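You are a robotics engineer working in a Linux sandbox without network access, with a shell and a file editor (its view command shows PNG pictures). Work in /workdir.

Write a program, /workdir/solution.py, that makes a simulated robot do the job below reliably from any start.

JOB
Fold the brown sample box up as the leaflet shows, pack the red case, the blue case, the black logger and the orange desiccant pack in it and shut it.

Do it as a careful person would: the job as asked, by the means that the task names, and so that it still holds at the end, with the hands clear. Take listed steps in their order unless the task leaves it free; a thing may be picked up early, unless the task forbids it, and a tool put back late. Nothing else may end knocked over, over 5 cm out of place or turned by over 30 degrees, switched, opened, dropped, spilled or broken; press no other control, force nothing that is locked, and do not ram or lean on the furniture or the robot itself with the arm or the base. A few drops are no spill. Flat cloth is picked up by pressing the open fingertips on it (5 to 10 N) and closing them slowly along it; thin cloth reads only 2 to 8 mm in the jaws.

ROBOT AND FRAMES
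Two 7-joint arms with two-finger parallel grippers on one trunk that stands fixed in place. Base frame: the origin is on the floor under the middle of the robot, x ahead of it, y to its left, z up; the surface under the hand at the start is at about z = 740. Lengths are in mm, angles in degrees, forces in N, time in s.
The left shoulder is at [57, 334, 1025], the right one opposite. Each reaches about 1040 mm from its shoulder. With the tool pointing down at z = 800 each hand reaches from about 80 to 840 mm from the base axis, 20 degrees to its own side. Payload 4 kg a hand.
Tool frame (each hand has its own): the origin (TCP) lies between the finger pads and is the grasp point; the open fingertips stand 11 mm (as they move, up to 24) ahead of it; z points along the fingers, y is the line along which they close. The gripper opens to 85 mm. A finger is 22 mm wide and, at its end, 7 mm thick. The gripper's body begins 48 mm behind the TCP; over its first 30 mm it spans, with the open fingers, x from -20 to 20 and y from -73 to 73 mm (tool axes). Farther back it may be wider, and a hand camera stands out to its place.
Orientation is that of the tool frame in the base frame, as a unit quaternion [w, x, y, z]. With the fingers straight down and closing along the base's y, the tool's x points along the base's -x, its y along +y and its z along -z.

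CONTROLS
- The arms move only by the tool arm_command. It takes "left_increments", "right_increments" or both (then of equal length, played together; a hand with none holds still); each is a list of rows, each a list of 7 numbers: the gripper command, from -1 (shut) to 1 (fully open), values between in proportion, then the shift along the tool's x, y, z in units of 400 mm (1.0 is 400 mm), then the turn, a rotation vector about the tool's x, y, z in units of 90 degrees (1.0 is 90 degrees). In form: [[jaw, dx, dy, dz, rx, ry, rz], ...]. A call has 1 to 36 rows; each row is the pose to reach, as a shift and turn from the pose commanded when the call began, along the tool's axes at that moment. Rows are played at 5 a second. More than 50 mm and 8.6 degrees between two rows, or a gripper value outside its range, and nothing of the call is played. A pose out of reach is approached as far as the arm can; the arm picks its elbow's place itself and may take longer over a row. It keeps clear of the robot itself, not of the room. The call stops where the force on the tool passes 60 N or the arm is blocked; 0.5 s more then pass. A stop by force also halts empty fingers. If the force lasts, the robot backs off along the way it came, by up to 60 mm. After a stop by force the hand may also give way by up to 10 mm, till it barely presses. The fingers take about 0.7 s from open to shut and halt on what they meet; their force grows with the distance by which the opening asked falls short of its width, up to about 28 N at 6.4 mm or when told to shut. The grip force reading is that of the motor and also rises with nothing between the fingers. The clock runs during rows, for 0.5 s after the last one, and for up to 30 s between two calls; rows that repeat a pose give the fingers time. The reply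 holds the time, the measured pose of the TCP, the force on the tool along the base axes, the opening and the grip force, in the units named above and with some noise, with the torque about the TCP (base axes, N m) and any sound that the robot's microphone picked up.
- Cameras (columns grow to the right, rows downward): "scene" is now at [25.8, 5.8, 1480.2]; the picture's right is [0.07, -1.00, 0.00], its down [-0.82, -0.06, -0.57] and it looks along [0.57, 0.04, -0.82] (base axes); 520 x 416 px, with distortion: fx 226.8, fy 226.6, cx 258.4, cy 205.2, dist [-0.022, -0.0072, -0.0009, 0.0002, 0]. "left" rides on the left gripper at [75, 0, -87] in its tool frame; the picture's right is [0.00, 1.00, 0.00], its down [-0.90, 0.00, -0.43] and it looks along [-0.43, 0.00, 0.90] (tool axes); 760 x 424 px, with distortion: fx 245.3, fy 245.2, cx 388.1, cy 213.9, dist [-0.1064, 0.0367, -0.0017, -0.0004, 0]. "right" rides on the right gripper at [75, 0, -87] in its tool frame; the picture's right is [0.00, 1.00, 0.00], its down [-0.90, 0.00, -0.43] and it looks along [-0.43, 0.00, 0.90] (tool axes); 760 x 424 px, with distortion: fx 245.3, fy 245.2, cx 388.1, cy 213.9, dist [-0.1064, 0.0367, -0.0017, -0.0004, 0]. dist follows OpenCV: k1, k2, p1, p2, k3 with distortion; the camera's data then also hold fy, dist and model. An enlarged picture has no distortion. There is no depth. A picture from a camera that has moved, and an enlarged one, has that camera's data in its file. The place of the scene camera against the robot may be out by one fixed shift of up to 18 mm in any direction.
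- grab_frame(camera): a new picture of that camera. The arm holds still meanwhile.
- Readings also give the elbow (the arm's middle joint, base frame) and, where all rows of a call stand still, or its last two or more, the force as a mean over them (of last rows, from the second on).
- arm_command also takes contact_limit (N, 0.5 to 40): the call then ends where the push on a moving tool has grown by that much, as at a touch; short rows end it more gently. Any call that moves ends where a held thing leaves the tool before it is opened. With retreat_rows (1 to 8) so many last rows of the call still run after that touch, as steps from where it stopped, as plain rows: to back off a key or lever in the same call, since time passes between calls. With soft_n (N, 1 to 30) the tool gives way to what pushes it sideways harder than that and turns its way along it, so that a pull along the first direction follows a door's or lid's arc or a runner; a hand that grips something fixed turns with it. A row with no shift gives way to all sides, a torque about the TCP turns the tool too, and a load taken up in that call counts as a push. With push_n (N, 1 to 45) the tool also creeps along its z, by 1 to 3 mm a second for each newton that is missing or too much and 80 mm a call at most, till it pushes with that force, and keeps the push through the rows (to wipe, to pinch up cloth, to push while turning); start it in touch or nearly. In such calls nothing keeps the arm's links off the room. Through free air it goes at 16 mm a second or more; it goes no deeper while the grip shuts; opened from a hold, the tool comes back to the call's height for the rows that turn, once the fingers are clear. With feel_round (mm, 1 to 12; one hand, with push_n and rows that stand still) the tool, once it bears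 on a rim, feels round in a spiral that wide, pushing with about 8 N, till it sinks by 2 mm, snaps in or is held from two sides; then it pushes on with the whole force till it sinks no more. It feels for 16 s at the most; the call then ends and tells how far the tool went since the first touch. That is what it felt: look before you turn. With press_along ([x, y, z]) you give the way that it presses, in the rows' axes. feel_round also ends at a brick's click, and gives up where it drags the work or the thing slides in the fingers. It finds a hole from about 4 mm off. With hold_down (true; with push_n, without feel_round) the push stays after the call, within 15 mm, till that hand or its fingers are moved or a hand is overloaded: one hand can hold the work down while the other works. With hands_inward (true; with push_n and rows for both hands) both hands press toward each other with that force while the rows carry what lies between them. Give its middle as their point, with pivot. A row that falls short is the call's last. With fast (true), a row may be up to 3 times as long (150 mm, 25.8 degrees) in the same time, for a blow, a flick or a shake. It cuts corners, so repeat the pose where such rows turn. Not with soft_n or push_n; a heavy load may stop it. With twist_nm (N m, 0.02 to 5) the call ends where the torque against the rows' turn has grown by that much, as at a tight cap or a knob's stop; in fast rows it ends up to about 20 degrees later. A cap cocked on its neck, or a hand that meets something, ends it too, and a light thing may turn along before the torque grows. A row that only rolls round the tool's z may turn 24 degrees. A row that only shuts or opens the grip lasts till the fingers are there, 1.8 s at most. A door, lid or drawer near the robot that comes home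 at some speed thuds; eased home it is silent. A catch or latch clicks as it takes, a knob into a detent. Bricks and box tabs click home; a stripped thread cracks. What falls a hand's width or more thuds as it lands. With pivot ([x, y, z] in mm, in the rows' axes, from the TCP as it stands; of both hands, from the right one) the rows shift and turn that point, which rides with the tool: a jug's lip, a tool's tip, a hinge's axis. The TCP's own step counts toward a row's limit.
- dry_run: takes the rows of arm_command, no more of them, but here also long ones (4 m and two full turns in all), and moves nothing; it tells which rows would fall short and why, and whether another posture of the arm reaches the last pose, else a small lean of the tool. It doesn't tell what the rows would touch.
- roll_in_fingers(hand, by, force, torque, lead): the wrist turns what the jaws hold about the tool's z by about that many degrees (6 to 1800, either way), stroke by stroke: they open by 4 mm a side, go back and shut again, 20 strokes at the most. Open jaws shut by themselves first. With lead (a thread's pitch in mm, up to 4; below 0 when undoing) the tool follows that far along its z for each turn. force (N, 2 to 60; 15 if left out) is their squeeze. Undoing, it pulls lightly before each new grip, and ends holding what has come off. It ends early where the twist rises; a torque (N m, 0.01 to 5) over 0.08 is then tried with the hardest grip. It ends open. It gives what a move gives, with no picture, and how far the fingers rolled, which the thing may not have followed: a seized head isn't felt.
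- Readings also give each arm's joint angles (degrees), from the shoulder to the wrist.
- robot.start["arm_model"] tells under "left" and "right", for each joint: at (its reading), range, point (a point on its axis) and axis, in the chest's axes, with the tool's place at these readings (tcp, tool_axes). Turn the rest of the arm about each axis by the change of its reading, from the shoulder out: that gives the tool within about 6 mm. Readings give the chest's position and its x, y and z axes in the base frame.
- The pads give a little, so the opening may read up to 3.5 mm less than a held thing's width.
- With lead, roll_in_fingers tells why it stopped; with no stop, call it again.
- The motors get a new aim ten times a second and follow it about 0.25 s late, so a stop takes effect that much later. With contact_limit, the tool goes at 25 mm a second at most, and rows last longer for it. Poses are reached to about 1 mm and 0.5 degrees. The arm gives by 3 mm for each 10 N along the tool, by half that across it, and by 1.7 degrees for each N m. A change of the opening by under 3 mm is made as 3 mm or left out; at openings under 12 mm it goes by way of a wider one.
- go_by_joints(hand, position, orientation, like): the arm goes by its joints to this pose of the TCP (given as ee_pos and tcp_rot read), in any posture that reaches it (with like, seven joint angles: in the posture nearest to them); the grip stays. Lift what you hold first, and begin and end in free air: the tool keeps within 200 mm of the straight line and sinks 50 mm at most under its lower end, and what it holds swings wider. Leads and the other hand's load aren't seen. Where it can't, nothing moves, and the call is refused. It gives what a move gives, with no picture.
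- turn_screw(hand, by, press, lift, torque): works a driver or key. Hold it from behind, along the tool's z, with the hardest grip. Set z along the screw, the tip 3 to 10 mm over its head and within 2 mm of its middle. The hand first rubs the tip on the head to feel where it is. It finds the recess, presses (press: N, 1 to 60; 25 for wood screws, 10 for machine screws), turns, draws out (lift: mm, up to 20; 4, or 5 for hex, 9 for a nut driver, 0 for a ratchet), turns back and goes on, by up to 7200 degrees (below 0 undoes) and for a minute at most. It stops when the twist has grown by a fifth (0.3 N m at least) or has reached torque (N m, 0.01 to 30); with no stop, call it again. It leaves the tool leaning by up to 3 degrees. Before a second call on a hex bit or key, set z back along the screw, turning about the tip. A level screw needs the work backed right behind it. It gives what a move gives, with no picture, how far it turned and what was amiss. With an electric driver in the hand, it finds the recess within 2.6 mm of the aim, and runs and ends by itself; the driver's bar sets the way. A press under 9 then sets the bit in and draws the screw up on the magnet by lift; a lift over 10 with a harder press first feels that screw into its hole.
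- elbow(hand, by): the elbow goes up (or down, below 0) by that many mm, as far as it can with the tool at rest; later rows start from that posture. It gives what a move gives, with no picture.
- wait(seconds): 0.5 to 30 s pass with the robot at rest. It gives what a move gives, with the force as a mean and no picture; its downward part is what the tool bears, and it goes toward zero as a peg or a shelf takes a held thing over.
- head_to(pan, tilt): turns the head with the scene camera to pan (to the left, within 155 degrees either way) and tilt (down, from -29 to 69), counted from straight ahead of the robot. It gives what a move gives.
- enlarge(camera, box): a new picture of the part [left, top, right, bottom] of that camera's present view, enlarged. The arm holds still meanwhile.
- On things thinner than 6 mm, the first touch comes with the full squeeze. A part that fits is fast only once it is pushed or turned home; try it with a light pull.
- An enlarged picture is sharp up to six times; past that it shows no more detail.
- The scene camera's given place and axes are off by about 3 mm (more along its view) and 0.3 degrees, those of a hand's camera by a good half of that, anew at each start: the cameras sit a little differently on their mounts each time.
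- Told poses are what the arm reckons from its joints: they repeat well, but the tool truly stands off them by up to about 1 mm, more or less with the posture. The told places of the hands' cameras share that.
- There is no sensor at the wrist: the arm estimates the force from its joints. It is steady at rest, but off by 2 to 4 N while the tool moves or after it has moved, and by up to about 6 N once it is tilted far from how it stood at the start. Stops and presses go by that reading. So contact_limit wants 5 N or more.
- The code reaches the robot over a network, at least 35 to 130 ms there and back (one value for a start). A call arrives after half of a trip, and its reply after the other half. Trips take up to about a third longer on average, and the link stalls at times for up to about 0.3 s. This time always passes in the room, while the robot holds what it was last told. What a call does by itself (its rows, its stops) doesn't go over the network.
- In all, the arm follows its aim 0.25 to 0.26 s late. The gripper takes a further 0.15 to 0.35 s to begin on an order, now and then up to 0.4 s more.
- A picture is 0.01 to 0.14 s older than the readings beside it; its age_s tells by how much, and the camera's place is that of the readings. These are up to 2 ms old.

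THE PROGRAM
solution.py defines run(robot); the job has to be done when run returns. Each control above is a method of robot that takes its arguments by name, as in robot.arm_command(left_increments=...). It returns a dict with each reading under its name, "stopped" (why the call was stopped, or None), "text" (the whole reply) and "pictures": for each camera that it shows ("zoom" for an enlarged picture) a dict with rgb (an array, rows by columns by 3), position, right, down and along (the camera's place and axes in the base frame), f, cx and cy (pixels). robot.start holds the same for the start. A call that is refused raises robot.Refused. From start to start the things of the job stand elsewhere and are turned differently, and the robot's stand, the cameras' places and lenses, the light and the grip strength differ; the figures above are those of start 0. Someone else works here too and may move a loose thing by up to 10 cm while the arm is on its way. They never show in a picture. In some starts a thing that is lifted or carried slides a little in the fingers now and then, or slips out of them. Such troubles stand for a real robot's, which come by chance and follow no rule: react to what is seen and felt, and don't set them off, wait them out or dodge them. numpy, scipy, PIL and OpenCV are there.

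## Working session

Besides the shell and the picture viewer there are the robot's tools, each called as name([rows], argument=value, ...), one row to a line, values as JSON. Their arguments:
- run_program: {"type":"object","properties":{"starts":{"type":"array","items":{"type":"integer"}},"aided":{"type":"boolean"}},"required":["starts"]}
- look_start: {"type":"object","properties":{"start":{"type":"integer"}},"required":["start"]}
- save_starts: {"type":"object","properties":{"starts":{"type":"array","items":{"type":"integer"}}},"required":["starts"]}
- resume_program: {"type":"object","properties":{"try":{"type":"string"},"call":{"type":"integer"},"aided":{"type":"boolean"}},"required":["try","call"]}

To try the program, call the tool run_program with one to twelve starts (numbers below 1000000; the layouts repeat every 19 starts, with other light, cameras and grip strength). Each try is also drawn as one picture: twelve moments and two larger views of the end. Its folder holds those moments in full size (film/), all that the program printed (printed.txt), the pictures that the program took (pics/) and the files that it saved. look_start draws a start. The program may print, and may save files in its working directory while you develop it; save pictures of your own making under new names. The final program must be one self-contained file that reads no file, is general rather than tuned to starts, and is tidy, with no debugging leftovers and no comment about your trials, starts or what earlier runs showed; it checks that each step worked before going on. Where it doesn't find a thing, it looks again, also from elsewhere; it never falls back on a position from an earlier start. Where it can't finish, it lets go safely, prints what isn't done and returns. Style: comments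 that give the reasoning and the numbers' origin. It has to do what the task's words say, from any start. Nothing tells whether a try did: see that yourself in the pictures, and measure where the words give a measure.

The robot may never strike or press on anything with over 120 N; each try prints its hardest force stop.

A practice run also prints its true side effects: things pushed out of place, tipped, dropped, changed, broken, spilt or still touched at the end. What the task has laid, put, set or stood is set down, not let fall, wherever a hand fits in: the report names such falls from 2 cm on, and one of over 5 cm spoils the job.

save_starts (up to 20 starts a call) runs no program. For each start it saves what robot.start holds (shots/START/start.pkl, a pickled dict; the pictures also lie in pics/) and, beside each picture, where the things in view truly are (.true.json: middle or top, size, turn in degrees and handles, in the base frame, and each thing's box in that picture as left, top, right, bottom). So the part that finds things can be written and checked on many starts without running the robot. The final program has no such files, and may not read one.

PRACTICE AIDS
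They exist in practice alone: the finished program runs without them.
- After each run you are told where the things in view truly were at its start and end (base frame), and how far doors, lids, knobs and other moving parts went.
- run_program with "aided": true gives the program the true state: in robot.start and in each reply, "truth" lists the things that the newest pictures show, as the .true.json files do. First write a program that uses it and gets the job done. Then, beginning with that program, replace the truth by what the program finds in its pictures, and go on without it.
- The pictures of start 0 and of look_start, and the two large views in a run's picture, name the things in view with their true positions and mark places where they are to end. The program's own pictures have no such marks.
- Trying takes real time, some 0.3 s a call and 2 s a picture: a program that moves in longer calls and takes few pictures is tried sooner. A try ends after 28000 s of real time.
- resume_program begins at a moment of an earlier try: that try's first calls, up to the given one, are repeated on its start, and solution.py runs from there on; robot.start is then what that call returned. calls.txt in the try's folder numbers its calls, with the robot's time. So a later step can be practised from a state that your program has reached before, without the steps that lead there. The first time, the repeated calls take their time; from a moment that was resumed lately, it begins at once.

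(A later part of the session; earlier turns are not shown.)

```bash
cd /workdir && cat src/f_fold.py
```

```text
class Crease:
    """One hand working at one crease of the box.

    Places are given as x (outward from the crease), z (up) and t (along it).  `slant` leans
    the wrist along the crease, to keep it in reach or clear of the other hand.
    """

    def __init__(self, bench, hand, point, out, spin, length, slant=0):
        self.bench, self.arms, self.hand = bench, bench.arms, hand
        self.point, self.out = np.r_[point, 0.], np.r_[out, 0.]
        self.along = np.abs(self.out[[1, 0, 2]])
        self.spin, self.length, self.slant = spin, length, slant
        self.clearances = cycle((.5, 1.1, -.1))      # the arm errs by 0.5 mm, so each try differs

    def move(self, path, step=6, **options):
        self.arms.move(self.hand, path, step, **options)

    def finger(self, x, z, tilt=10, t=0, slant=None, jaws=0):
        """The pose that puts the edge of the fingertip which faces the crease at (x, z, t)."""
        slant = self.slant if slant is None else slant
        axes = lean(*(self.out * tilt + self.along * slant)[:2], self.spin)
        at = (0, -(7 + jaws / 2) * np.sign(axes[:, 1] @ self.out), tip_ahead(jaws) if jaws else TIP)
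        return self.bench.tip(self.point + self.out * x + self.along * t + (0, 0, z), axes, at)

    def pinch(self, angle, radius, tilt, gap, out=0):
        """The pose for jaws on a raised lip, `gap` mm from its crease, when the panels between
        that crease (`radius` mm out) and this one stand at `angle`."""
        x = radius * cos(angle) + gap * sin(tilt) + out
        z = CARD / 2 + radius * sin(angle) + gap * cos(tilt)
        return self.bench.tip(self.point + self.out * x + (0, 0, z), lean(*self.out[:2] * tilt, self.spin))

    def take(self, radius, jaws, gap):
        """Grips a lip that stands 15 to 35 degrees up from a flat panel.

        Sliding in from outside, 3 mm over the table, the lower finger lifts it to lie between the pads.
        """
        low = 6 + .28 * jaws
        self.move([self.pinch(0, radius, 30, 60, 30), self.pinch(0, radius, 30, low, 34)], 10, jaws=jaws)
        self.move([self.pinch(0, radius, 30, low, 14), self.pinch(0, radius, 30, gap + 2)])
        self.move([self.pinch(0, radius, 30, gap)] * 3, jaws=0)
        self.check_grip()

    def check_grip(self):
        if not 1.5 < self.arms.opening(self.hand) < 7:
            raise Failed('the jaws do not have the card')

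    def crack(self, top=55, via=None):
        """Gets a flat panel off the table; tells whether the pad kept hold of it.

        No finger fits under 3 mm of card, so the outer finger's pad, leaning back 14 degrees,
        presses 14 N on the cut edge and rides up on an arc, taking the edge along by friction.
        """
        bench, hand, length = self.bench, self.hand, self.length
        axes = lean(*self.along[:2] * self.slant, 0) @ lean(0, 0, 0).T @ lean(*self.out[:2] * 14, self.spin)
        jaws = 22 + abs(self.slant) / 3.5        # so wide that the inner finger stays off the card
        at = (0, jaws / 2 * np.sign(axes[:, 1] @ self.out), tip_ahead(jaws))

        def pad(x, z):
            return bench.tip(self.point + self.out * x + (0, 0, z + ground), axes, at)

        def pad_now():
            p = bench.tip_now(hand, at) - self.point
            return p @ self.out, p[2] - ground

        # With the fingertip's lowest corner on the table, the pad overlaps the edge by only 1.3 mm.
        ground = 1 + 10 * abs(sin(self.slant))
        bench.go(hand, pad(length + 8, 10), jaws, via=via)
        idle, sag = bench.force(hand) @ self.out, pad_now()[1] - 10
        if carry(bench.box.frame(), self.point + self.out * length)[0] > bench.table_edge + 25:
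            # So the table is felt for, and the finger starts in pressed 1.8 mm down on it.
            self.move(pad(length + 7, -3.5 - sag), 4)
            ground += max(pad_now()[1], -.5) - sag
        else:
            # Here it would catch on the table's own edge, so it comes in just over the top instead.
            self.move(pad(length + 7, 1 - sag), 4)
            ground += next(self.clearances) + 1.8 - (pad_now()[1] - 1 + sag)
        squeeze = 3
        for i in range(6):
            self.move(pad(length - squeeze, -1.8 + .5 * min(i, 2)), 2)
            felt = bench.force(hand) @ self.out - idle
            if felt > 13 or i == 5:
                break
            give = pad_now()[0] - length + squeeze
            squeeze += np.clip((14.5 - felt) * max(give, 1) / max(felt, 3), 1.5, 6)
        edge = pad_now()[0]
        if felt > 8:
            # The aim stays as far inside the edge's arc as the arm gave way under the push.
            radius = 2 * length - squeeze - edge - .5
            self.move([pad(edge - length + radius * cos(a), radius * sin(a) - 1.2)
                       for a in np.linspace(0, top, 11)[1:]], 2)
            felt = bench.force(hand) @ self.out - idle
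            self.arms.wait(5)
        x, z = pad_now()
        self.move([pad(x + 6, z + 6), pad(length + 14, max(z, 25) + 12)])
        return felt > 5

    def lift(self, start=20):
        """The shut fingertips go behind the raised edge, clear of the table, and stand the panel up."""
        length = self.length

        def height(angle):
            return max(length * sin(angle) - 7, 3 + 11 * abs(sin(self.slant)))

        self.move([self.finger(length + 14, length)] * 3, 10, jaws=0)
        self.move([self.finger(length + 8, height(start))]
                  + [self.finger(length * cos(a) - 4, height(a)) for a in np.linspace(start, 90, 12)])

    def overfold(self, peak, t=0, slant=None, deeper=0):
        """Card springs back to about 0.6 of the angle at which it was held for 8 s."""
        slant = self.slant if slant is None else slant
        radius = self.length - 6

        def pose(angle, down=0):
            share = min(1, (angle - 85) / 15)
            return self.finger(radius * cos(angle) + .15 * down, CARD / 2 + radius * sin(angle) - down,
                               t=t * share, slant=self.slant + (slant - self.slant) * share)

        self.move([pose(a) for a in np.linspace(min(95, peak), peak, 10)])
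        if deeper:
            self.move(pose(peak, deeper), 3)
        self.arms.wait(8)
        self.move([pose(a) for a in np.linspace(peak, min(100, peak), 5)]
                  + [self.finger(25, radius + 3, t=t, slant=slant),
                     self.finger(30, self.length + 20, t=t, slant=slant)], 8)


# What each stage asks of the box's place: its most awkward hand poses (hand, fingertip, lean
# of the wrist) and the spots that card, fingers or grippers sweep.
TRAY_POSES = [('left', (0, 10, 0), (0, 20)), ('left', (155, 108, 90), (15, 15)),
              ('left', (0, 70, 110), (0, 0)), ('right', (-132, -105, 13), (0, -40))]
BLANK_SPOTS = [(140, 130), (140, 0), (140, -130), (127, -261), (70, -322), (-70, -322), (86, 186), (-86, 186)]
FIRST_WORK = TRAY_POSES + [('left', (-137, -5, 10), (-14, 15))], BLANK_SPOTS
TRAY_WORK = TRAY_POSES, BLANK_SPOTS + [(184, 30), (184, -30), (172, 130), (172, -130), (0, 222)]
LID_WORK = ([('left', (0, -225, 90), (0, 20)), ('left', (37, -31, 80), (0, 0)),
             ('right', (-135, -215, 0), (-14, -42))],
            [(172, -185), (172, -245), (0, -360), (93, 90), (0, 90), (-93, 90)])


class Folder(Bench):
    """The leaflet's steps."""

    def until(self, what, done, action, tries=4, will_do=None, creases=()):
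        """Repeats an action until a measurement says that it has worked.

        `will_do` is a milder test, for when the tries have run out; `creases` are those that a
        broken-off action may have left at any angle.
        """
        for _ in range(tries):
            if done():
                return
            try:
                action()
            except Failed as trouble:
                print(f'{what}: {trouble}')
                self.recover(creases)
        if not (done() or will_do and will_do()):
            raise Failed(f'{what} did not work')

    def bend(self, crease, angle, action, also=(), least=None, tries=4):
        """Works at a crease until it is seen to rest beyond `angle`, or in the end beyond `least`."""
        self.until(f'folding the {crease}', lambda: self.box[crease] > angle, action, tries,
                   lambda: self.box[crease] > (least or angle), [crease, *also])

    def recover(self, creases=()):
        self.let_go()
        if self.room is not None:       # the box has been found
            self.park('right', height=230)
            self.level_tray()
            self.park('left', height=230)
            self.look(**{name: self.box[name] for name in creases})
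            if self.work and self.box['back wall'] + self.box['flap'] < 15:     # it can still be slid
                self.slide(self.work)

    def measure(self, name, expected):
        self.look(**{name: expected})

    def fold_side(self, end):
        name, hand = f'{END[end]} side', 'left' if end < 0 else 'right'
        sign = SIDE[hand]
        # Near the robot the wrist also leans left, away from the right shoulder.
        crease = Crease(self, hand, (91.5 * end, -5 * sign), (end, 0), 270 * sign, 48.5, 15 * (end < 0))

        def fold():
            self.hold(OTHER[hand], -10 * sign)
            self.brace((end, 0))
            if self.box[name] < 15:
                raised_up = crease.crack(via=150 * sign)
                self.measure(name, 24 * raised_up)
            if self.box[name] >= 15:
                crease.lift()
                crease.overfold(146, 50 * sign, 15 * sign if end < 0 else 10 * sign, deeper=10)
                # At 146 degrees the ears meet the blank and are bent back a little.
                self.look(**{name: 87, f'{END[end]} front ear': -15, f'{END[end]} back ear': -15})

        self.bend(name, 76, fold, least=70)

    def fold_ear(self, end, way):
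        """A fingertip sweeps the ear about its upright crease, to 148 degrees so that it rests at 86."""
        name = f'{END[end]} {"front" if way > 0 else "back"} ear'
        hand = 'left' if way > 0 else 'right'
        tilt = 15 if end > 0 else 30 if way > 0 else 40     # near the robot, lean clear of the shoulder

        def pose(angle, gap=0, z=13 if tilt > 30 else 9):
            out = np.array([-end * sin(angle), way * cos(angle), 0])
            face = np.array([end * cos(angle), way * sin(angle), 0])
            off = CARD / 2 + np.abs(face[:2]) @ (7, 10) + gap
            axes = lean(15 * (face[0] if end > 0 else max(face[0], 0)), way * tilt, 270 * way)
            return self.tip((93 * end, 78.3 * way, z) + out * (44 if way > 0 else 40) + face * off, axes)

        def fold():
            self.hold(*(('right', -35, 36) if way > 0 else ('left', 10)))
            start = min(-22, self.box[name])
            self.go(hand, pose(start, 12), 0, via=150 * way)
            self.arms.move(hand, [pose(a) for a in np.linspace(start, 148, 13)], 6)
            self.arms.wait(8)
            self.arms.move(hand, [pose(a) for a in np.linspace(148, 70, 5)] + [pose(70, 5, 75)], 8)
            self.measure(name, 86)

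        self.bend(name, 60, fold)

    def raise_front(self):
        self.bend('front wall', 25, self.pull_front_up, ['inner wall'])

    def lock_front(self):
        # Unless its tabs are in, the wall springs back to about 50 degrees.
        self.bend('front wall', 78, self.roll_front_in, ['wall top', 'inner wall'])

    def raise_back(self):
        self.bend('back wall', 15, self.pull_back_up, ['flap'])

    def is_shut(self):
        return self.box['back wall'] > 78 and self.box['lid'] > 83

    def shut(self):
        self.until('shutting the lid', self.is_shut, self.tuck_lid_in, 3, creases=['back wall', 'lid', 'flap'])

    def pull_front_up(self):
        """The left hand takes the inner wall and with it stands the front wall up."""
        self.hold('right', -35, 36)
        self.brace((0, 1))
        lip = Crease(self, 'left', (0, 133), (0, 1), 0, 50.3)
        wall = Crease(self, 'left', (0, 81.5), (0, 1), 0, 48)
        if self.box['inner wall'] + self.box['wall top'] < 15:
            raised_up = lip.crack(62)
            self.measure('inner wall', 24 * raised_up)
        if self.box['inner wall'] + self.box['wall top'] < 15:
            return
        wall.take(55, 40, 22)
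        wall.move([wall.pinch(a, 55, 30 - a / 3, 22) for a in np.linspace(0, 90, 16)[1:]])
        self.arms.wait(6)
        wall.move([wall.pinch(a, 55, 25, 22) for a in (75, 60)])
        self.arms.grip('left', 30)
        wall.move([wall.pinch(60, 55, 25, 72), wall.pinch(60, 55, 10, 72, 50)], 10)
        self.look(front_wall=50, wall_top=0, inner_wall=10)

    def roll_front_in(self):
        """Rolls the inner wall over the ears and presses its tabs into their slots."""
        self.hold('right', -35, 36)
        wall = Crease(self, 'left', (0, 81.5), (0, 1), 0, 48)

        def on_wall(angle, radius, jaws, gap=0):
            """The outer pad flat on the wall's outside, its tip `radius` mm from the crease."""
            off = 2 + gap
            point = 0, 81.5 + radius * cos(angle) + off * sin(angle), radius * sin(angle) - off * cos(angle)
            return self.tip(point, lean(0, 90 - angle, 0), (0, jaws / 2, tip_ahead(jaws)))

        if self.box['wall top'] + self.box['inner wall'] < 55:
            # With the jaws 46 mm open the inner finger rolls the lip over the wall's top, 53 mm up,
            # and the outer finger comes down outside the wall and keeps it upright.
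            self.go('left', wall.finger(75, 62, jaws=46), 46)
            wall.move([wall.finger(88 * cos(a), 88 * sin(a), jaws=46) for a in np.linspace(50, 90, 6)])
            wall.move([wall.finger(38 * cos(a), 53 + 38 * sin(a), max(0, (180 - a) / 9), jaws=46)
                       for a in np.linspace(95, 200, 22)], 5)
        else:
            # The lip is curled over already.  The jaws come down along the leaning wall, the inner
            # finger on to the lip, and stand the wall up between them.
            start = self.box['front wall']
            self.go('left', on_wall(start, 100, 38, 6), 38)
            wall.move([on_wall(start, 42, 38, 6), *(on_wall(a, 42, 38) for a in np.linspace(start, 90, 7))])
        try:
            # Going down, the jaws close on both walls and bring the inner one upright.
            for jaws, z in ((38, 38), (33, 31), (28, 25), (22, 20), (15, 17), (7, 15)):
                wall.move(on_wall(90, z, jaws), 3, jaws=jaws)
            if self.arms.opening('left') > 32:       # the two walls stand only 10 mm apart
                raise Failed('the inner wall does not go down')
            self.press_tabs_in()
        finally:
            # Unless its tabs are in, the wall springs open and would wedge itself between the jaws.
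            wall.move([self.tip((0, 78, 15), lean(0, 0, 0))] * 4, jaws=85)
        self.park('left')
        self.look(front_wall=90, wall_top=92, inner_wall=88)

    def press_tabs_in(self):
        """While the left jaws squeeze both walls together, the right hand presses on their top."""
        self.holder = None
        axes, back = lean(22, -28, -270), lean(0, -36, -270)
        self.arms.move('right', [self.tip((0, -35, 30), back), self.tip((0, -35, 80), back),
                                 self.tip((65, 0, 80), axes), self.tip((65, 78, 75), axes)])
        self.look(['right'], front_wall=90, wall_top=52, inner_wall=120)
        self.press('right', self.tip((65, 78, 52), axes), 44)       # the tabs click at 20 to 35 N
        self.arms.grip('left', 24)          # rid of the pads' friction, they go right home
        self.arms.move('right', self.tip((65, 78, 75), axes), 5)
        self.park('right')

    def pull_back_up(self):
        """The right hand takes the flap and with it creases the back wall; then the lid is laid flat."""
        lip = Crease(self, 'right', (0, -282.5), (0, -1), -180, 39.5)
        wall = Crease(self, 'right', (0, -81.5), (0, -1), -180, 48.5)
        self.park('right', 380)
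        self.hold('left', -225, height=130)
        self.brace((0, -1))
        if self.box['flap'] < 15:
            raised_up = lip.crack(via=-380)
            self.measure('flap', 24 * raised_up)
        if self.box['flap'] < 15:
            return
        wall.take(201, 32, 19)
        self.box['flap'] = 60
        self.hold('left', 10, 22)
        wall.check_grip()
        arc = [wall.pinch(a, 201, 30 - a / 3, 19) for a in np.linspace(0, 90, 16)]
        wall.move(arc[1:], 15)
        self.arms.wait(6)
        # Held flat again, a crease would lose its set.  So the tray is let go and tips up
        # by 32 degrees while the lid is laid down for its own creases.
        self.holder = None
        axes = lean(0, 22, 270)
        self.arms.move('left', [self.tip((0, 10, 90), axes), self.tip((0, 120, 220), axes)], 20)
        wall.move(arc[-2::-1], 15)
        self.box.lid_down, self.box['back wall'] = True, 32
        self.hold('left', -210, height=220)
        self.arms.grip('right', 26)
        wall.move(wall.pinch(0, 201, 30, 60, 10), 10)
        self.look(back_wall=32, flap=32)

    def lid_arc(self):
        """The left fingertip's way from the pinned lid up to where it is clear of the free one."""
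        return [self.tip((0, -81.5 - 128 * cos(a), 10 + 128 * sin(a)), lean(0, 20, 270))
                for a in range(0, 61, 15)]

    def hold_lid(self):
        """Pins the lid down again, if a mishap has let it up."""
        if not self.box.lid_down:
            self.park('right', 380)
            self.go('left', self.lid_arc()[-1], 0, 220)
            self.arms.move('left', self.lid_arc()[::-1], 10)
            self.press('left', self.tip((0, -210, 0), lean(0, 20, 270)), 27)
            self.holder, self.box.lid_down = ('left', -210), True
            self.look(back_wall=32)

    def fold_flap(self):
        """The flap is folded to only 55 degrees: its spring against the inner wall keeps the lid shut."""
        crease = Crease(self, 'right', (0, -282.5), (0, -1), -180, 39.5)

        def fold():
            self.hold_lid()
            crease.lift(30)
            crease.overfold(96)
            self.measure('flap', 55)

        self.bend('flap', 43, fold, least=35)

    def fold_wing(self, end):
        name = f'{END[end]} wing'
        # The near wing lies by the right shoulder, so the wrist has to lean far out.
        crease = Crease(self, 'right', (87.5 * end, -215), (end, 0), -270, 39, -42 * (end < 0))

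        def fold():
            self.hold_lid()
            self.brace((end, 0))
            if self.box[name] < 12:
                raised_up = crease.crack(via=-350)
                self.measure(name, 22 * raised_up)
            if self.box[name] >= 12:
                crease.lift()
                crease.overfold(157 if end > 0 else 150, -25, -20 if end > 0 else None)
                self.measure(name, 94)

        # Under 88 degrees a wing would land on the side wall; so short a panel is read to about 7.
        self.bend(name, 86, fold, least=78, tries=3)

    def level_tray(self):
        """Lid and tray nearly balance, so the tray may stay tipped up with nothing holding the lid.

        A fingertip sweeps through where its front wall would then be, 50 mm over a level one.
        """
        if self.box.lid_down:
            self.go('left', self.tip((0, -20, 100), lean(0, 20, 270)), 0)
            self.arms.move('left', self.tip((0, 70, 100), lean(0, 20, 270)), 8)
        self.holder, self.box.lid_down = None, False

    def release_lid(self):
        """The left hand lets the lid rise slowly, so that the tray settles and does not jump."""
        self.park('right', 380)
        if self.box.lid_down:
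            self.arms.move('left', self.lid_arc(), 10)
        self.level_tray()
        self.park('left')
        self.look(back_wall=31)

    def tuck_lid_in(self):
        """Raises the back wall, swings the lid over and tucks the flap in behind the front wall."""
        move, up = self.arms.move, (0, 0, 1)
        left, right = lean(0, 25, 270), lean(0, -35, -270)

        def under_lid(angle, radius):
            point = (-15, -81.5 - radius * cos(angle), CARD / 2 + radius * sin(angle))
            return self.touch(point, (0, -sin(angle), -cos(angle)), right)

        def on_lid(angle):
            normal = np.array([0, -cos(angle), sin(angle)])
            point = (-15, -81.5 + 80 * sin(angle), 50 + 80 * cos(angle)) + normal * CARD / 2
            return self.touch(point, normal, right)

        def on_flap(lid, flap, gap=0):
            """The fingertip's edge on the flap's outside, 21 mm from its crease."""
            both = lid + flap
            point = np.array([15, -81.5 + 152.5 * sin(lid) + 21 * sin(both),
                              50 + 152.5 * cos(lid) + 21 * cos(both)])
            point += (CARD / 2 + gap) * np.array([0, -cos(both), sin(both)])
            return self.tip(point, lean(0, 15, 270), (-10, 0, TIP))

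        def behind(gap):
            return self.touch((-15, -83 - gap, 40), (0, -1, 0), right)

        # The left hand steadies the box on the front wall's top, outside the flap's way.
        self.go('left', self.touch((45, 86, 62), up, left), 0)
        self.look(['left'])
        move('left', [self.touch((45, 86, z), up, left) for z in (62, 40)], 4)
        self.go('right', self.tip((-15, -330, 14), right), 0, 220)
        move('right', [self.tip((-15, -275, 12), right), *(under_lid(a, 185) for a in np.linspace(10, 85, 10)),
                       under_lid(85, 130), under_lid(93, 130)], 15)
        self.arms.wait(8)
        move('right', [on_lid(a) for a in np.linspace(5, 50, 10)], 8)
        move('left', [self.tip((45, 100, 70), left), self.tip((45, 125, 150), left)], 20)
        move('right', [on_lid(55), on_lid(60)], 8)
        self.look(back_wall=90, lid=57)
        # The left finger takes the lid over by its flap; the right one becomes a stop behind the box.
        move('left', [on_flap(50, 60, 25), on_flap(60, 60, 5), on_flap(62, 62)], 10)
        move('right', [on_lid(45), self.tip((-15, -115, 100), right), behind(20)], 15)
        self.look(back_wall=90, lid=61, flap=62)
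        move('right', behind(0), 8)
        # Bent to 106 degrees, the flap's edge clears the inner wall on its way down.
        move('left', [on_flap(*a) for a in ((63, 75), (64, 90), (65, 106), (72, 106), (77, 105), (80, 103))], 4)
        # Let go now, the lid might ride up again.  So the left finger, still at the flap, pins the
        # box by its front wall, which frees the right one to come on top of the lid.
        move('left', frame((0, 0, -6)) @ on_flap(80, 103), 3)
        move('right', [behind(15), self.tip((-15, -105, 85), right), on_lid(62)], 15)
        move('right', [on_lid(70), on_lid(79)], 5)
        move('left', [on_flap(80, 103), on_flap(80, 103, 20), frame((0, 0, 50)) @ on_flap(80, 103, 30)], 6)
        move('right', [on_lid(85), on_lid(91)], 3)
        self.arms.wait(8)
        move('right', on_lid(70), 5)
        for hand in HANDS:
            self.park(hand)
        self.look(back_wall=88, lid=92, flap=85)
        if not self.is_shut():
            self.look(back_wall=50, lid=40, flap=58)        # where it springs back to
```

```bash
cd /workdir && cat src/a_geometry.py src/b_vision.py
```

```text
"""Fold the brown sample box, pack the four goods in it and shut it.

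A jointed model of the blank is fitted to the pictures before and after each
action.  That tells where the box stands and how far each crease is folded, so
an action is repeated until it is seen to have worked.  One hand pins the card
down while the other folds; each crease is overbent, as card springs back.

Lengths are in mm, angles in degrees, forces in N.  The box frame has its origin
on the table under the middle of the base; v points to the front wall (the
robot's left) and u away from the robot.
"""
from collections import namedtuple
from itertools import cycle

import cv2
import numpy as np
from scipy.spatial.transform import Rotation

TABLE_Z = 740.0
HANDS = ('left', 'right')
SIDE = {'left': 1, 'right': -1}          # which way along v each hand's shoulder lies
OTHER = {'left': 'right', 'right': 'left'}
inv = np.linalg.inv
norm = np.linalg.norm


class Failed(Exception):
    """A step did not work and cannot be made good."""


def sin(deg):
    return np.sin(np.radians(deg))


def cos(deg):
    return np.cos(np.radians(deg))


def wrap(deg, period=360):
    return (deg + period / 2) % period - period / 2


def turn(axis, deg):
    axis = np.asarray(axis, float)
    return cv2.Rodrigues(axis * (np.radians(deg) / norm(axis)))[0]


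def frame(point=(0, 0, 0), axes=np.eye(3)):
    m = np.eye(4)
    m[:3, :3], m[:3, 3] = axes, point
    return m


def flat_frame(x, y, yaw, z=TABLE_Z):
    return frame((x, y, z), turn((0, 0, 1), yaw))


def carry(m, points):
    return np.asarray(points, float) @ m[:3, :3].T + m[:3, 3]


def rect(u0, u1, v0, v1):
    return [(u0, v0), (u1, v0), (u1, v1), (u0, v1)]


# ---------------------------------------------------------------- the blank
# Measured from rectified close-ups of the flat blank.  Each panel is
# (parent, a point on its crease, the way it lies from the crease, outline).
CARD = 3.0
PANELS = {
    'base': (None, None, None, rect(-91.5, 91.5, -81.5, 81.5)),
    'front wall': ('base', (0, 81.5), (0, 1), rect(-93, 93, 81.5, 129.5)),
    'wall top': ('front wall', (0, 129.5), (0, 1), rect(-89, 89, 129.5, 136.5)),
    'inner wall': ('wall top', (0, 136.5), (0, 1),
                   [(-89, 136.5), (89, 136.5), (86, 183.3), (-86, 183.3)]),
    'back wall': ('base', (0, -81.5), (0, -1), rect(-91.5, 91.5, -130, -81.5)),
    'lid': ('back wall', (0, -130), (0, -1), rect(-87.5, 87.5, -282.5, -130)),
    'flap': ('lid', (0, -282.5), (0, -1), [(-82, -282.5), (82, -282.5), (70, -322), (-70, -322)]),
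}
END = {-1: 'near', 1: 'far'}
for _s, _end in END.items():
    PANELS[f'{_end} side'] = ('base', (91.5 * _s, 0), (_s, 0), rect(91.5 * _s, 140 * _s, -78.3, 78.3))
    for _e, _name, _tip in ((1, 'front', 138.5), (-1, 'back', 133.5)):
        PANELS[f'{_end} {_name} ear'] = (
            f'{_end} side', (0, 78.3 * _e), (0, _e),
            [(u * _s, v * _e) for u, v in
             ((94.5, 78.3), (138, 78.3), (138, _tip - 19), (128, _tip), (94.5, _tip))])
    PANELS[f'{_end} wing'] = (
        'lid', (87.5 * _s, 0), (_s, 0),
        [(u * _s, v) for u, v in ((87.5, -276), (126.5, -261), (126.5, -180.5), (118, -163.7),
                                  (109, -149.4), (102, -142), (95.7, -138.6), (87.5, -136.5))])


def outline_samples(outline, step=7.0):
    """Points along an outline, each with the edge's direction and its outward normal."""
    corners = np.array(outline, float)
    rows = []
    for a, b in zip(corners, np.roll(corners, -1, 0)):
        length = norm(b - a)
        along = (b - a) / length
        out = np.array([along[1], -along[0]])
        out *= np.sign(out @ (a - corners.mean(0)))
        n = max(1, round(length / step))
        rows += [np.r_[a + (b - a) * (i + .5) / n, along, out] for i in range(n)]
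    return np.array(rows)


class Box:
    """Where the box stands and how far each crease is folded."""

    SAMPLES = {name: outline_samples(p[3]) for name, p in PANELS.items()}
    # The inner wall's two tabs (u 33 to 68) stand 3 mm proud of the modelled edge.
    _s = SAMPLES['inner wall']
    SAMPLES['inner wall'] = _s[(_s[:, 1] < 183) | (np.abs(np.abs(_s[:, 0]) - 50) > 21)]

    def __init__(self):
        self.values = dict.fromkeys(['x', 'y', 'yaw', *list(PANELS)[1:]], 0.0)
        self.lid_down = False      # lid pressed on the table: the tray tips up instead

    def __getitem__(self, key):
        return self.values[key]

    def __setitem__(self, key, value):
        self.values[key] = float(value)

    def frame(self):
        return flat_frame(self['x'], self['y'], self['yaw'])

    def panel_frames(self):
        """For each panel, the map from the flat blank's coordinates to the base frame."""
        frames = {'base': np.eye(4)}
        for name, (parent, crease, out, _) in PANELS.items():
            if parent:
                axes = turn((out[1], -out[0], 0), self[name])
                pivot = np.array([*crease, CARD / 2])
                frames[name] = frames[parent] @ frame(pivot - axes @ pivot, axes)
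        root = self.frame() @ (inv(frames['back wall']) if self.lid_down else np.eye(4))
        return {name: root @ m for name, m in frames.items()}

    def solids(self):
        """Each panel as a cloud of points on the rims of its two faces."""
        clouds = {}
        for name, m in self.panel_frames().items():
            rim = np.r_[PANELS[name][3], self.SAMPLES[name][::2, :2]]
            clouds[name] = carry(m, np.r_[np.c_[rim, 0 * rim[:, 0]], np.c_[rim, 0 * rim[:, 0] + CARD]])
        return clouds

    def edges(self):
        """Rim points on the lower face, the step to the upper face, and the rim's two directions."""
        parts = []
        for name, m in self.panel_frames().items():
            s = self.SAMPLES[name]
            parts.append([s[:, :2] @ m[:3, :2].T + m[:3, 3], np.tile(m[:3, 2] * CARD, (len(s), 1)),
                          s[:, 2:4] @ m[:3, :2].T, s[:, 4:6] @ m[:3, :2].T])
        return np.concatenate(parts, axis=1)


def hangs_on(name, crease):
    return name is not None and (name == crease or hangs_on(PANELS[name][0], crease))


# ---------------------------------------------------------------- pictures
class Camera:
    """What has been learnt about one camera: its mounting error and its colour cast."""

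    def __init__(self, shift_sd, turn_sd):
        self.values = dict.fromkeys(range(6), 0.0)     # shift and turn, in its own axes
        self.sd = [shift_sd] * 3 + [turn_sd] * 3
        self.green = None

    def fix(self):
        v = np.array(list(self.values.values()))
        return frame(v[:3], cv2.Rodrigues(np.radians(v[3:]))[0])


class View:
    """One picture, free of distortion, with its pixels sorted into card, table and the rest."""

    def __init__(self, picture, camera):
        self.camera = camera
        self.focal = np.array([picture['f'], picture.get('fy') or picture['f']], float)
        self.centre = np.array([picture['cx'], picture['cy']], float)
        self.told = frame(picture['position'],
                          np.transpose([picture['right'], picture['down'], picture['along']]))
        rgb = np.asarray(picture['rgb'], np.float32)
        if picture.get('dist') is not None:
            k = np.eye(3)
            k[0, 0], k[1, 1], k[:2, 2] = *self.focal, self.centre
            rgb = cv2.undistort(rgb, k, np.array(picture['dist'], float))
        self.rgb = cv2.GaussianBlur(rgb, (0, 0), .7)
        self.shape = rgb.shape[:2]
        # Log ratios of the channels hardly change with shade; the offset calms dark pixels.
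        r, g, b = np.moveaxis(np.log(self.rgb + 6), 2, 0)
        red, yellow = r - g, g - b
        if camera.green is None:
            table = (yellow - red > .18) & (red < -.06) & (g > 4)
            camera.green = np.median(red[table]), np.median(yellow[table])
        # Relative to the table, grey lies at (0.17, -0.10) and the card at (0.36, 0.18).
        self.red, self.yellow = red - camera.green[0], yellow - camera.green[1]
        self.warmth = self.red + self.yellow
        self.light = np.minimum(np.minimum(r, g), b)        # high only where a thing is pale
        usable = np.maximum(r, g) > 3.65         # darker than this are only the grippers
        if self.told[2, 3] < TABLE_Z + 600:
            # A hand camera's own fingers fill a wedge at the bottom and mirror what lies below.
            y, x = ((np.indices(self.shape).T - self.centre[::-1]) / self.focal[::-1]).T
            usable &= (y < .05) | (np.abs(x) > .2 + 1.5 * y)
        self.card = usable & (self.warmth > .28) & (self.red > .19) & (self.red < .8) & (self.yellow < .7)
        self.table = usable & (self.yellow - self.red > -.12) & (self.red < .1) & (self.warmth < .2)
        self.score = self.card.astype(np.float32) - self.table

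    def pose(self):
        return self.told @ self.camera.fix()

    def project(self, points):
        """Pixel positions and depths."""
        p = carry(inv(self.pose()), points)
        return p[..., :2] / np.maximum(p[..., 2:], 1) * self.focal + self.centre, p[..., 2]

    def sample(self, image, pixels):
        pixels = np.float32(pixels)
        return cv2.remap(np.float32(image), pixels[..., 0], pixels[..., 1], cv2.INTER_LINEAR)

    def paint(self, clouds):
        """The silhouette of some convex solids."""
        mask = np.zeros(self.shape, np.uint8)
        for cloud in clouds:
            pixels, depth = self.project(cloud)
            pixels = pixels[depth > 15]
            if len(pixels) > 2:
                cv2.fillConvexPoly(mask, cv2.convexHull(np.int32(np.round(pixels * 8))), 1, shift=3)
        return mask


# The patch of table that is mapped from above: rows run along x, columns along y.
CELL = 4.0
GRID = np.stack(np.meshgrid(np.arange(120, 900, CELL), np.arange(-760, 440, CELL), [TABLE_Z + CARD],
                            indexing='ij'), -1)[:, :, 0]


def from_above(view, image):
    return view.sample(image, view.project(GRID)[0])


def match_outline(view, box, reach):
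    """Where the box's outline truly runs: steps from card to table within `reach` mm of the model."""
    low, up, along, out = box.edges()
    pixels, depth = view.project(low)
    way = view.project(low + along)[0] - pixels
    normal = way[:, ::-1] * [1, -1] / (norm(way, axis=1, keepdims=True) + 1e-9)
    normal *= np.sign(np.sum(normal * (view.project(low + out)[0] - pixels), 1))[:, None]
    # Of the card's two faces, the one that shows farther out makes the outline.
    upper = np.sum(normal * (view.project(low + up)[0] - pixels), 1) > 0
    pixels = view.project(low + up * upper[:, None])[0]
    beyond = view.sample(view.paint(box.solids().values()),
                         pixels[:, None] + normal[:, None] * np.array([2, 4, 7])[:, None])
    keep = np.flatnonzero((depth > 30) & (beyond.max(1) < .3) & (pixels > 0).all(1)
                          & (pixels < view.shape[::-1]).all(1))
    if not len(keep):
        return None
    mm = depth[keep] / view.focal[0]                      # size of a pixel at each point
    steps = np.arange(-34, 35)
    line = pixels[keep, None] + normal[keep, None] * steps[:, None]
    card, table, warmth = (view.sample(i, line) for i in (view.card, view.table, view.warmth))
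    # Card 2 to 4 pixels inside and table 3 to 5 outside leaves room for blur and contact shadow.
    k = np.arange(5, len(steps) - 6)
    inside, outside = (sum(a[:, k + i] for i in r) / 3 for a, r in
                       ((card, (-4, -3, -2)), (table, (3, 4, 5))))
    half = sum(warmth[:, k + i] for i in (-3, -2, 3, 4)) / 4
    a, b = warmth[:, k] - half, warmth[:, k + 1] - half
    offset = steps[k] + a / np.maximum(a - b, 1e-6)
    good = ((inside > .8) & (outside > .8) & (a >= 0) & (b < 0)
            & (np.abs(offset) < np.maximum(reach / mm, 2)[:, None]))
    best = np.argmin(np.where(good, np.abs(offset), 99), 1)
    rows = np.flatnonzero(good.any(1))
    index = keep[rows]
    found = pixels[index] + normal[index] * offset[rows, best[rows]][:, None]
    return view, index, upper[index, None], normal[index], found, mm[rows]


def least_squares(unknowns, residuals, scale):
    """One robust Gauss-Newton step.  An unknown is (dict, key, expected value, spread)."""
    r = residuals()
    jacobian = np.zeros((len(r), len(unknowns)))
    for i, (values, key, _, _) in enumerate(unknowns):
        values[key] += .05
        jacobian[:, i] = (residuals() - r) / .05
        values[key] -= .05
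    # Neighbouring edge points err together, so each counts as if good to only 2 mm.
    weight = 1 / (1 + (r / scale) ** 2) / 2 ** 2
    prior = np.array([1 / sd ** 2 for *_, sd in unknowns])
    pull = np.array([values[key] - expected for values, key, expected, _ in unknowns])
    cover = inv(jacobian.T * weight @ jacobian + np.diag(prior))
    for (values, key, _, _), step in zip(unknowns, cover @ (jacobian.T * weight @ r + prior * pull)):
        values[key] -= step
    return r, np.sqrt(np.diag(cover))


def fit_box(views, box, creases=(), cameras=(), reach=16):
    """Fits the model's outline to the pictures; tells whether that pins the box down."""
    unknowns = [(box.values, key, box[key], sd) for key, sd in (('x', 20), ('y', 20), ('yaw', 8))]
    unknowns += [(box.values, name, box[name], sd) for name, sd in dict(creases).items()]
    unknowns += [(c.values, i, 0, c.sd[i]) for c in cameras for i in range(6)]
    for reach in (reach, reach, 10, 6, 4, 3):
        matches = [m for m in (match_outline(v, box, reach) for v in views) if m]
        if sum(len(m[1]) for m in matches) < 15:
            return False

        def residuals():
            low, up = box.edges()[:2]
            return np.concatenate([
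                np.sum((view.project(low[i] + up[i] * upper)[0] - found) * normal, 1) * mm
                for view, i, upper, normal, found, mm in matches])

        for _ in range(2):
            r, spread = least_squares(unknowns, residuals, reach / 4)
    return np.median(np.abs(r)) < 1 and max(spread[:2]) < 1.5 and spread[2] < .8


def misfit(view, box):
    """The share of the box's visible silhouette that shows table instead of card."""
    mask = view.paint(box.solids().values()) > 0
    return view.table[mask].sum() / max(1, (view.table | view.card)[mask].sum())


def search_box(view, box, turns):
    """Coarse search: slides the model's silhouette, seen from above, over the whole table."""
    seen = from_above(view, view.score)
    start, best = dict(box.values), (0, box['x'], box['y'], box['yaw'])
    for angle in turns:
        box['yaw'] = start['yaw'] + angle
        shape = from_above(view, view.paint(box.solids().values()))
        col, row, w, h = cv2.boundingRect(np.uint8(shape > .5))
        if w and h:
            _, score, _, at = cv2.minMaxLoc(
                cv2.matchTemplate(seen, shape[row:row + h, col:col + w], cv2.TM_CCORR))
            best = max(best, (score, start['x'] + (at[1] - row) * CELL,
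                              start['y'] + (at[0] - col) * CELL, box['yaw']))
    _, box['x'], box['y'], box['yaw'] = best
    return best[0] * CELL ** 2


def scan_crease(views, box, crease, expected):
    """The angle at which a crease's panels cover the most card and the least table.

    Pixels within 1.5 mm of the rest of the box, or of the table's border, do not count: there the
    model's small errors would outweigh the evidence.  Between equals the expected angle wins.
    """
    clouds = box.solids()
    moving = [name for name in clouds if hangs_on(name, crease)]
    evidence = []
    for view in views:
        mm = norm(clouds[crease].mean(0) - view.pose()[:3, 3]) / view.focal[0]
        rim = np.ones((2 * round(max(1, 1.5 / mm)) + 1,) * 2)
        fixed = cv2.dilate(view.paint(c for name, c in clouds.items() if name not in moving), rim)
        evidence.append((np.float32(view.card) - cv2.erode(np.uint8(view.table), rim)) * (1 - fixed) * mm ** 2)
    scores = {}
    for angle in range(-44 if 'ear' in crease else 0, max(100, expected + 15), 4):
        box[crease] = angle
        clouds = box.solids()
        scores[angle] = sum(e[view.paint(clouds[name] for name in moving) > 0].sum()
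                            for view, e in zip(views, evidence)) - 8 * abs(angle - expected) ** .5
    box[crease] = max(scores, key=scores.get)


def read_box(views, box, expected):
    """Fits the box's place, and the creases that were `expected` to change; tells whether it fits."""
    box.values.update(expected)
    spread = {name: 8 if name in expected else 3 for name in list(PANELS)[1:]
              if name in expected or abs(box[name]) > 4}
    fitted = fit_box(views, box, spread)
    if fitted and expected:
        for name, angle in expected.items():
            scan_crease(views, box, name, angle)
        fitted = fit_box(views, box, spread, reach=10)
    return fitted and misfit(views[0], box) < .08
```

```bash
cd /workdir && cat src/c_goods.py src/d_motion.py src/h_run.py
```

```text
# ---------------------------------------------------------------- the goods
# Length, width, height, and the u of the column that each gets in the box.  With the two rows,
# that leaves 16 mm for a finger between them, and 11 mm or more for the lid's wings and flap.
GOODS = {
    'red case': (74, 42, 19, 37),
    'blue case': (74, 42, 19, 37),
    'black logger': (68, 34, 17, -41),
    'orange pack': (60, 40, 18, -41),
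}
ROWS = (-31, 27)
BOARD_Z = TABLE_Z + 6
Thing = namedtuple('Thing', 'x y yaw width height')       # width and height as it lies


def has_colour(name, rim, label):
    """Tells the goods apart by the (red, yellow) log ratios of their rims and labels."""
    red, yellow = rim
    if name == 'red case':
        return (red > .45) & (yellow < .12)
    if name == 'orange pack':
        return (red > .35) & (yellow > .2)
    if name == 'blue case':
        return (red < .1) & (yellow < -.28)
    return (np.hypot(red - .17, yellow + .1) < .17) & (np.hypot(label[0] - .16, label[1]) < .11)


def find_label(view, name, middle, span, cell, yaws, floor):
    """The best (contrast, x, y, yaw) of a thing's label within `span` mm of `middle`.

    Every one of the goods has a pale label 7 mm in from its ends and 5.7 mm in from its
    sides.  The picture is laid flat at the height of that label, turned to each yaw, and
    the step in lightness is measured across all four borders.
    """
    length, width, height, _ = GOODS[name]
    half = length / 2 - 7, width / 2 - 5.7
    steps = np.arange(-round((span + length / 2) / cell), round((span + length / 2) / cell) + 1) * cell
    plane = np.stack(np.meshgrid(steps, steps, [0], indexing='ij'), -1)[:, :, 0]
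    near = np.hypot(plane[..., 0], plane[..., 1]) <= span
    best = (0, 0, 0, 0)
    for yaw in yaws:
        points = carry(flat_frame(*middle, yaw, floor + height), plane)
        pixels = view.project(points)[0]
        images = view.sample(np.dstack([view.light, view.red, view.yellow]), pixels)
        rims, labels = [], []
        for axis in (0, 1):
            size = [2 * round(1 / cell) + 1] * 2
            size[axis] = 2 * round(.8 * half[1 - axis] / cell) + 1
            band = cv2.blur(images, tuple(size))
            for sign in (-1, 1):
                rims.append(np.roll(band, sign * round((half[axis] + 2) / cell), axis))
                labels.append(np.roll(band, sign * round((half[axis] - 2) / cell), axis))
        contrast = np.array(labels)[..., 0] - np.array(rims)[..., 0]
        colours = (np.moveaxis(np.mean(bands, 0)[..., 1:], 2, 0) for bands in (rims, labels))
        score = np.prod(contrast.clip(0), 0) ** .25 * near * has_colour(name, *colours)
        at = np.unravel_index(np.argmax(score), score.shape)
        best = max(best, (score[at], *points[at][:2], yaw))
    return best


def find_thing(view, name, middle, span, floor):
    """One of the goods, if it lies label up within `span` mm of `middle`; else None."""
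    length, width, height, _ = GOODS[name]
    score, x, y, yaw = find_label(view, name, middle, span, 2, range(0, 180, 10), floor)
    if score < .2:
        return None
    score, x, y, yaw = find_label(view, name, (x, y), 5, .5, yaw + np.arange(-8, 9), floor)

    def lightness(inset):
        a, b = length / 2 - inset, width / 2 - inset
        ring = outline_samples(rect(-a, a, -b, b), 2)
        points = carry(flat_frame(x, y, yaw, floor + height), ring[None, :, :3] * (1, 1, 0))
        return view.sample(view.light, view.project(points)[0])

    # A label is paler than its rim all the way round; parts of the grippers are so only in places.
    if score > .3 and np.percentile(lightness(9), 20) > np.percentile(lightness(3), 80) + .15:
        return Thing(x, y, yaw, width, height)
    return None


def find_fallen(view, name, middle, span, floor):
    """The same for a thing that may lie label down or on its side, by a blot of its colour.

    Its footprint is the part of the floor that the blot covers both at the floor's height and at
    the height of its top; that takes off the sides which the camera sees as well.
    """
    length, width, height, _ = GOODS[name]
    mask = has_colour(name, (view.red, view.yellow), (.16, 0))
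    if name == 'orange pack':
        mask &= view.warmth > 1.1           # card in deep shade reaches 0.95
    if name == 'black logger':
        mask &= view.rgb[..., 1] < .6 * np.median(view.rgb[view.table, 1])      # the board is grey too
    steps = np.arange(-span - 40., span + 41)
    plane = np.stack(np.meshgrid(middle[0] + steps, middle[1] + steps, [floor]), -1)[:, :, 0]
    pixels = {z: view.project(plane + (0, 0, z))[0] for z in (0, height, width)}
    least, best = 14, None
    for blot in cv2.findContours(np.uint8(mask), cv2.RETR_EXTERNAL, cv2.CHAIN_APPROX_SIMPLE)[0]:
        if cv2.contourArea(blot) < 150:
            continue
        blot = cv2.fillConvexPoly(np.zeros(view.shape, np.uint8), cv2.convexHull(blot), 1)
        for across, up in ((width, height), (height, width)):
            foot = plane[view.sample(blot, pixels[0]) * view.sample(blot, pixels[up]) > .5]
            if len(foot) > length * across / 2:
                (x, y), sides, angle = cv2.minAreaRect(np.float32(foot[:, :2]))
                miss = abs(max(sides) - length) + abs(min(sides) - across)
                if miss < least:
                    least, best = miss, Thing(x, y, angle + 90 * (sides[1] > sides[0]), across, up)
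    return best


# ---------------------------------------------------------------- the arms
SHOULDER = {hand: np.array([58, 334 * SIDE[hand], 1025]) for hand in HANDS}
TIP = 24.0          # shut fingertips stand this far ahead of the TCP
WRIST = 334.0       # and this far ahead of the wrist's middle
# Spins run upward from here, so that a swing never meets the end of joint 7.
LEAST_SPIN = {'left': -50, 'right': -320}


def lean(along_u, along_v, spin):
    """Tool axes: fingers down, spun about the vertical, then the wrist leant over.

    At spin 0 the jaws close along v and the camera is on the robot's side.
    """
    tilt = np.hypot(along_u, along_v)
    over = turn((-along_v, along_u, 0), tilt) if tilt > 1e-9 else np.eye(3)
    return over @ turn((0, 0, 1), spin) @ np.diag([-1., 1, -1])


def lean_of(hand, axes):
    """The inverse of lean()."""
    up = -axes[:, 2]
    over = up[:2] / (norm(up[:2]) + 1e-12) * np.degrees(np.arccos(np.clip(up[2], -1, 1)))
    upright = lean(*over, 0).T @ axes
    spin = -np.degrees(np.arctan2(upright[1, 0], upright[0, 0]))
    return np.r_[over, (spin - LEAST_SPIN[hand]) % 360 + LEAST_SPIN[hand]]


def swing(hand, start, end):
    """Poses from one to another that spin the way round which the wrist allows."""
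    a, b = lean_of(hand, start[:3, :3]), lean_of(hand, end[:3, :3])
    shares = np.linspace(0, 1, int(np.abs(b - a).max() / 30) + 2)[1:]
    return [frame(start[:3, 3] + (end - start)[:3, 3] * s, lean(*(a + (b - a) * s))) for s in shares]


def tip_ahead(opening):
    """How far the fingertips stand ahead of the TCP; they swing on 57.5 mm links."""
    return TIP - 57.5 * (.995 - np.sqrt(1 - ((opening / 2 - 5.8) / 57.5) ** 2))


def raised(pose, height):
    """The pose, lifted if need be to this height of the TCP over the table."""
    return frame((*pose[:2, 3], max(pose[2, 3], TABLE_Z + height)), pose[:3, :3])


class Arms:
    """Plays paths of TCP poses, given in the base frame."""

    def __init__(self, robot):
        self.robot, self.state = robot, robot.start
        self.aim = {hand: self.pose(hand) for hand in HANDS}
        self.jaws = {hand: self.opening(hand) for hand in HANDS}

    def call(self, control, **arguments):
        try:
            reply = getattr(self.robot, control)(**arguments)
        except self.robot.Refused as refusal:
            raise Failed(f'{control} was refused: {refusal}') from None
        if 'left_ee_pos' in reply:
            self.state = reply
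        return reply

    def pose(self, hand):
        w, x, y, z = self.state[hand + '_tcp_rot']
        return frame(self.state[hand + '_ee_pos'], Rotation.from_quat([x, y, z, w]).as_matrix())

    def opening(self, hand):
        return self.state[hand + '_opening']

    def force(self, hand):
        return np.array(self.state[hand + '_wrist_force'])

    def wait(self, seconds):
        self.call('wait', seconds=seconds)

    def rows(self, hand, path, step):
        """The path cut into rows of at most `step` mm and 8 degrees."""
        rows = []
        for a, b in zip([self.aim[hand]] + path, path):
            twist = Rotation.from_matrix(a[:3, :3].T @ b[:3, :3]).as_rotvec()
            n = int(np.ceil(max(norm((b - a)[:3, 3]) / step, np.degrees(norm(twist)) / 8, 1) - 1e-6))
            rows += [frame(a[:3, 3] + (b - a)[:3, 3] * s, a[:3, :3] @ cv2.Rodrigues(twist * s)[0])
                     for s in np.linspace(0, 1, n + 1)[1:]]
        return rows

    def increments(self, hand, rows):
        """As many of the rows as one call takes, in the form that it takes them."""
        grip = float(np.clip(self.jaws[hand] / 42.5 - 1, -1, 1))
        increments = []
        for row in rows[:36]:
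            change = inv(self.aim[hand]) @ row
            twist = Rotation.from_matrix(change[:3, :3]).as_rotvec(degrees=True)
            if norm(twist) > 165:        # beyond half a turn a rotation vector flips
                break
            increments.append([grip, *(change[:3, 3] / 400).tolist(), *(twist / 90).tolist()])
        return increments

    def play(self, rows, **options):
        """One call, with rows for one hand or both.  Tells why it stopped, or None."""
        increments = {hand: self.increments(hand, rows[hand]) for hand in rows}
        reply = self.call('arm_command', **{hand + '_increments': increments[hand] for hand in rows}, **options)
        for hand in rows:
            self.aim[hand] = rows[hand][len(increments[hand]) - 1]
            if f'{hand} hand out of reach' in reply['text']:
                self.aim[hand] = self.pose(hand)
                reply['stopped'] = reply['stopped'] or 'out of reach'
            elif "on the row's line" in reply['text']:        # a touch; these are all made straight down
                self.aim[hand] = frame((0, 0, (self.pose(hand) - self.aim[hand])[2, 3])) @ self.aim[hand]
        if 'commanded pose is now the measured' in reply['text']:
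            # This takes the push off a hand that stood still, too: it is given back at once.
            idle = {hand: [self.aim[hand]] * 2 for hand in HANDS
                    if hand not in rows and norm((self.aim[hand] - self.pose(hand))[:3, 3]) > 3}
            self.aim = {hand: self.pose(hand) for hand in HANDS}
            if idle and 'passed its limit' not in str(reply['stopped']):
                self.play(idle)
        return reply['stopped']

    def move(self, hand, path, step=45, jaws=None, **options):
        """Moves one hand along a path.  With a contact_limit, tells whether it met something."""
        path = [path] if isinstance(path, np.ndarray) else list(path)
        if jaws is not None:
            self.jaws[hand] = jaws
        while path:
            path = self.rows(hand, path, step)
            n = len(self.increments(hand, path))
            played, path = path[:n], path[n:]
            stopped = self.play({hand: played}, **options)
            gaps = [norm((row - self.aim[hand])[:3, 3]) for row in played]
            if stopped and 'left the tool' in stopped:
                # Card coming free of the fingers also ends a call; go on from the nearest row.
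                path = played[int(np.argmin(gaps)):] + path
            elif stopped and 'contact_limit' in options:
                return True
            elif stopped:
                raise Failed(f'the {hand} hand was stopped: {stopped}')
            elif not path and gaps[-1] > 12:
                raise Failed(f'the {hand} hand cannot reach its aim')
        return False

    def settle(self, hand):
        """In free air, makes up for the arm's sag and for the rounding of the readings."""
        aim = self.aim[hand]
        for _ in range(2):       # a stretched arm is still creeping when it is first read
            miss = (self.pose(hand) - aim)[:3, 3]
            if 1.2 < norm(miss) < 15 and norm(self.force(hand)) < 6:
                self.aim[hand] = frame(miss) @ aim
                self.move(hand, aim)

    def grip(self, hand, jaws):
        self.move(hand, [self.aim[hand]] * 3, jaws=jaws)

    def rise(self, hand, height):
        """Straight up, to at least this height of the TCP over the table."""
        clear = raised(self.aim[hand], max(height, self.pose(hand)[2, 3] - TABLE_Z))
        try:
            if clear[2, 3] > self.aim[hand][2, 3] + 1:
                self.move(hand, clear)
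        except Failed:
            if self.pose(hand)[2, 3] < TABLE_Z + 100:       # above the walls, a stretched arm may fall short
                raise

    def by_joints(self, hand, pose, like):
        x, y, z, w = Rotation.from_matrix(pose[:3, :3]).as_quat().tolist()
        self.call('go_by_joints', hand=hand, position=pose[:3, 3].tolist(),
                  orientation=[w, x, y, z], like=like)
        self.aim[hand] = self.pose(hand)


def attempt(job, name, method, *arguments):
    """Does one step, a second time if need be; tells whether it is done."""
    for again in (False, True):
        try:
            if again:
                job.recover()
            method(*arguments)
            return True
        except Failed as trouble:
            print(f'Could not {name}: {trouble}.')
    return False


def run(robot):
    job = Packer(robot)
    todo = steps(job)
    while todo and attempt(job, *todo[0]):
        todo.pop(0)
    if not todo:
        print('The box is folded, packed and shut.')
        return
    try:
        job.let_go()
    except Failed as trouble:
        print(f'Could not lift the hands clear: {trouble}.')
    print('Not done: ' + '; '.join(name for name, *_ in todo) + '.')
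```

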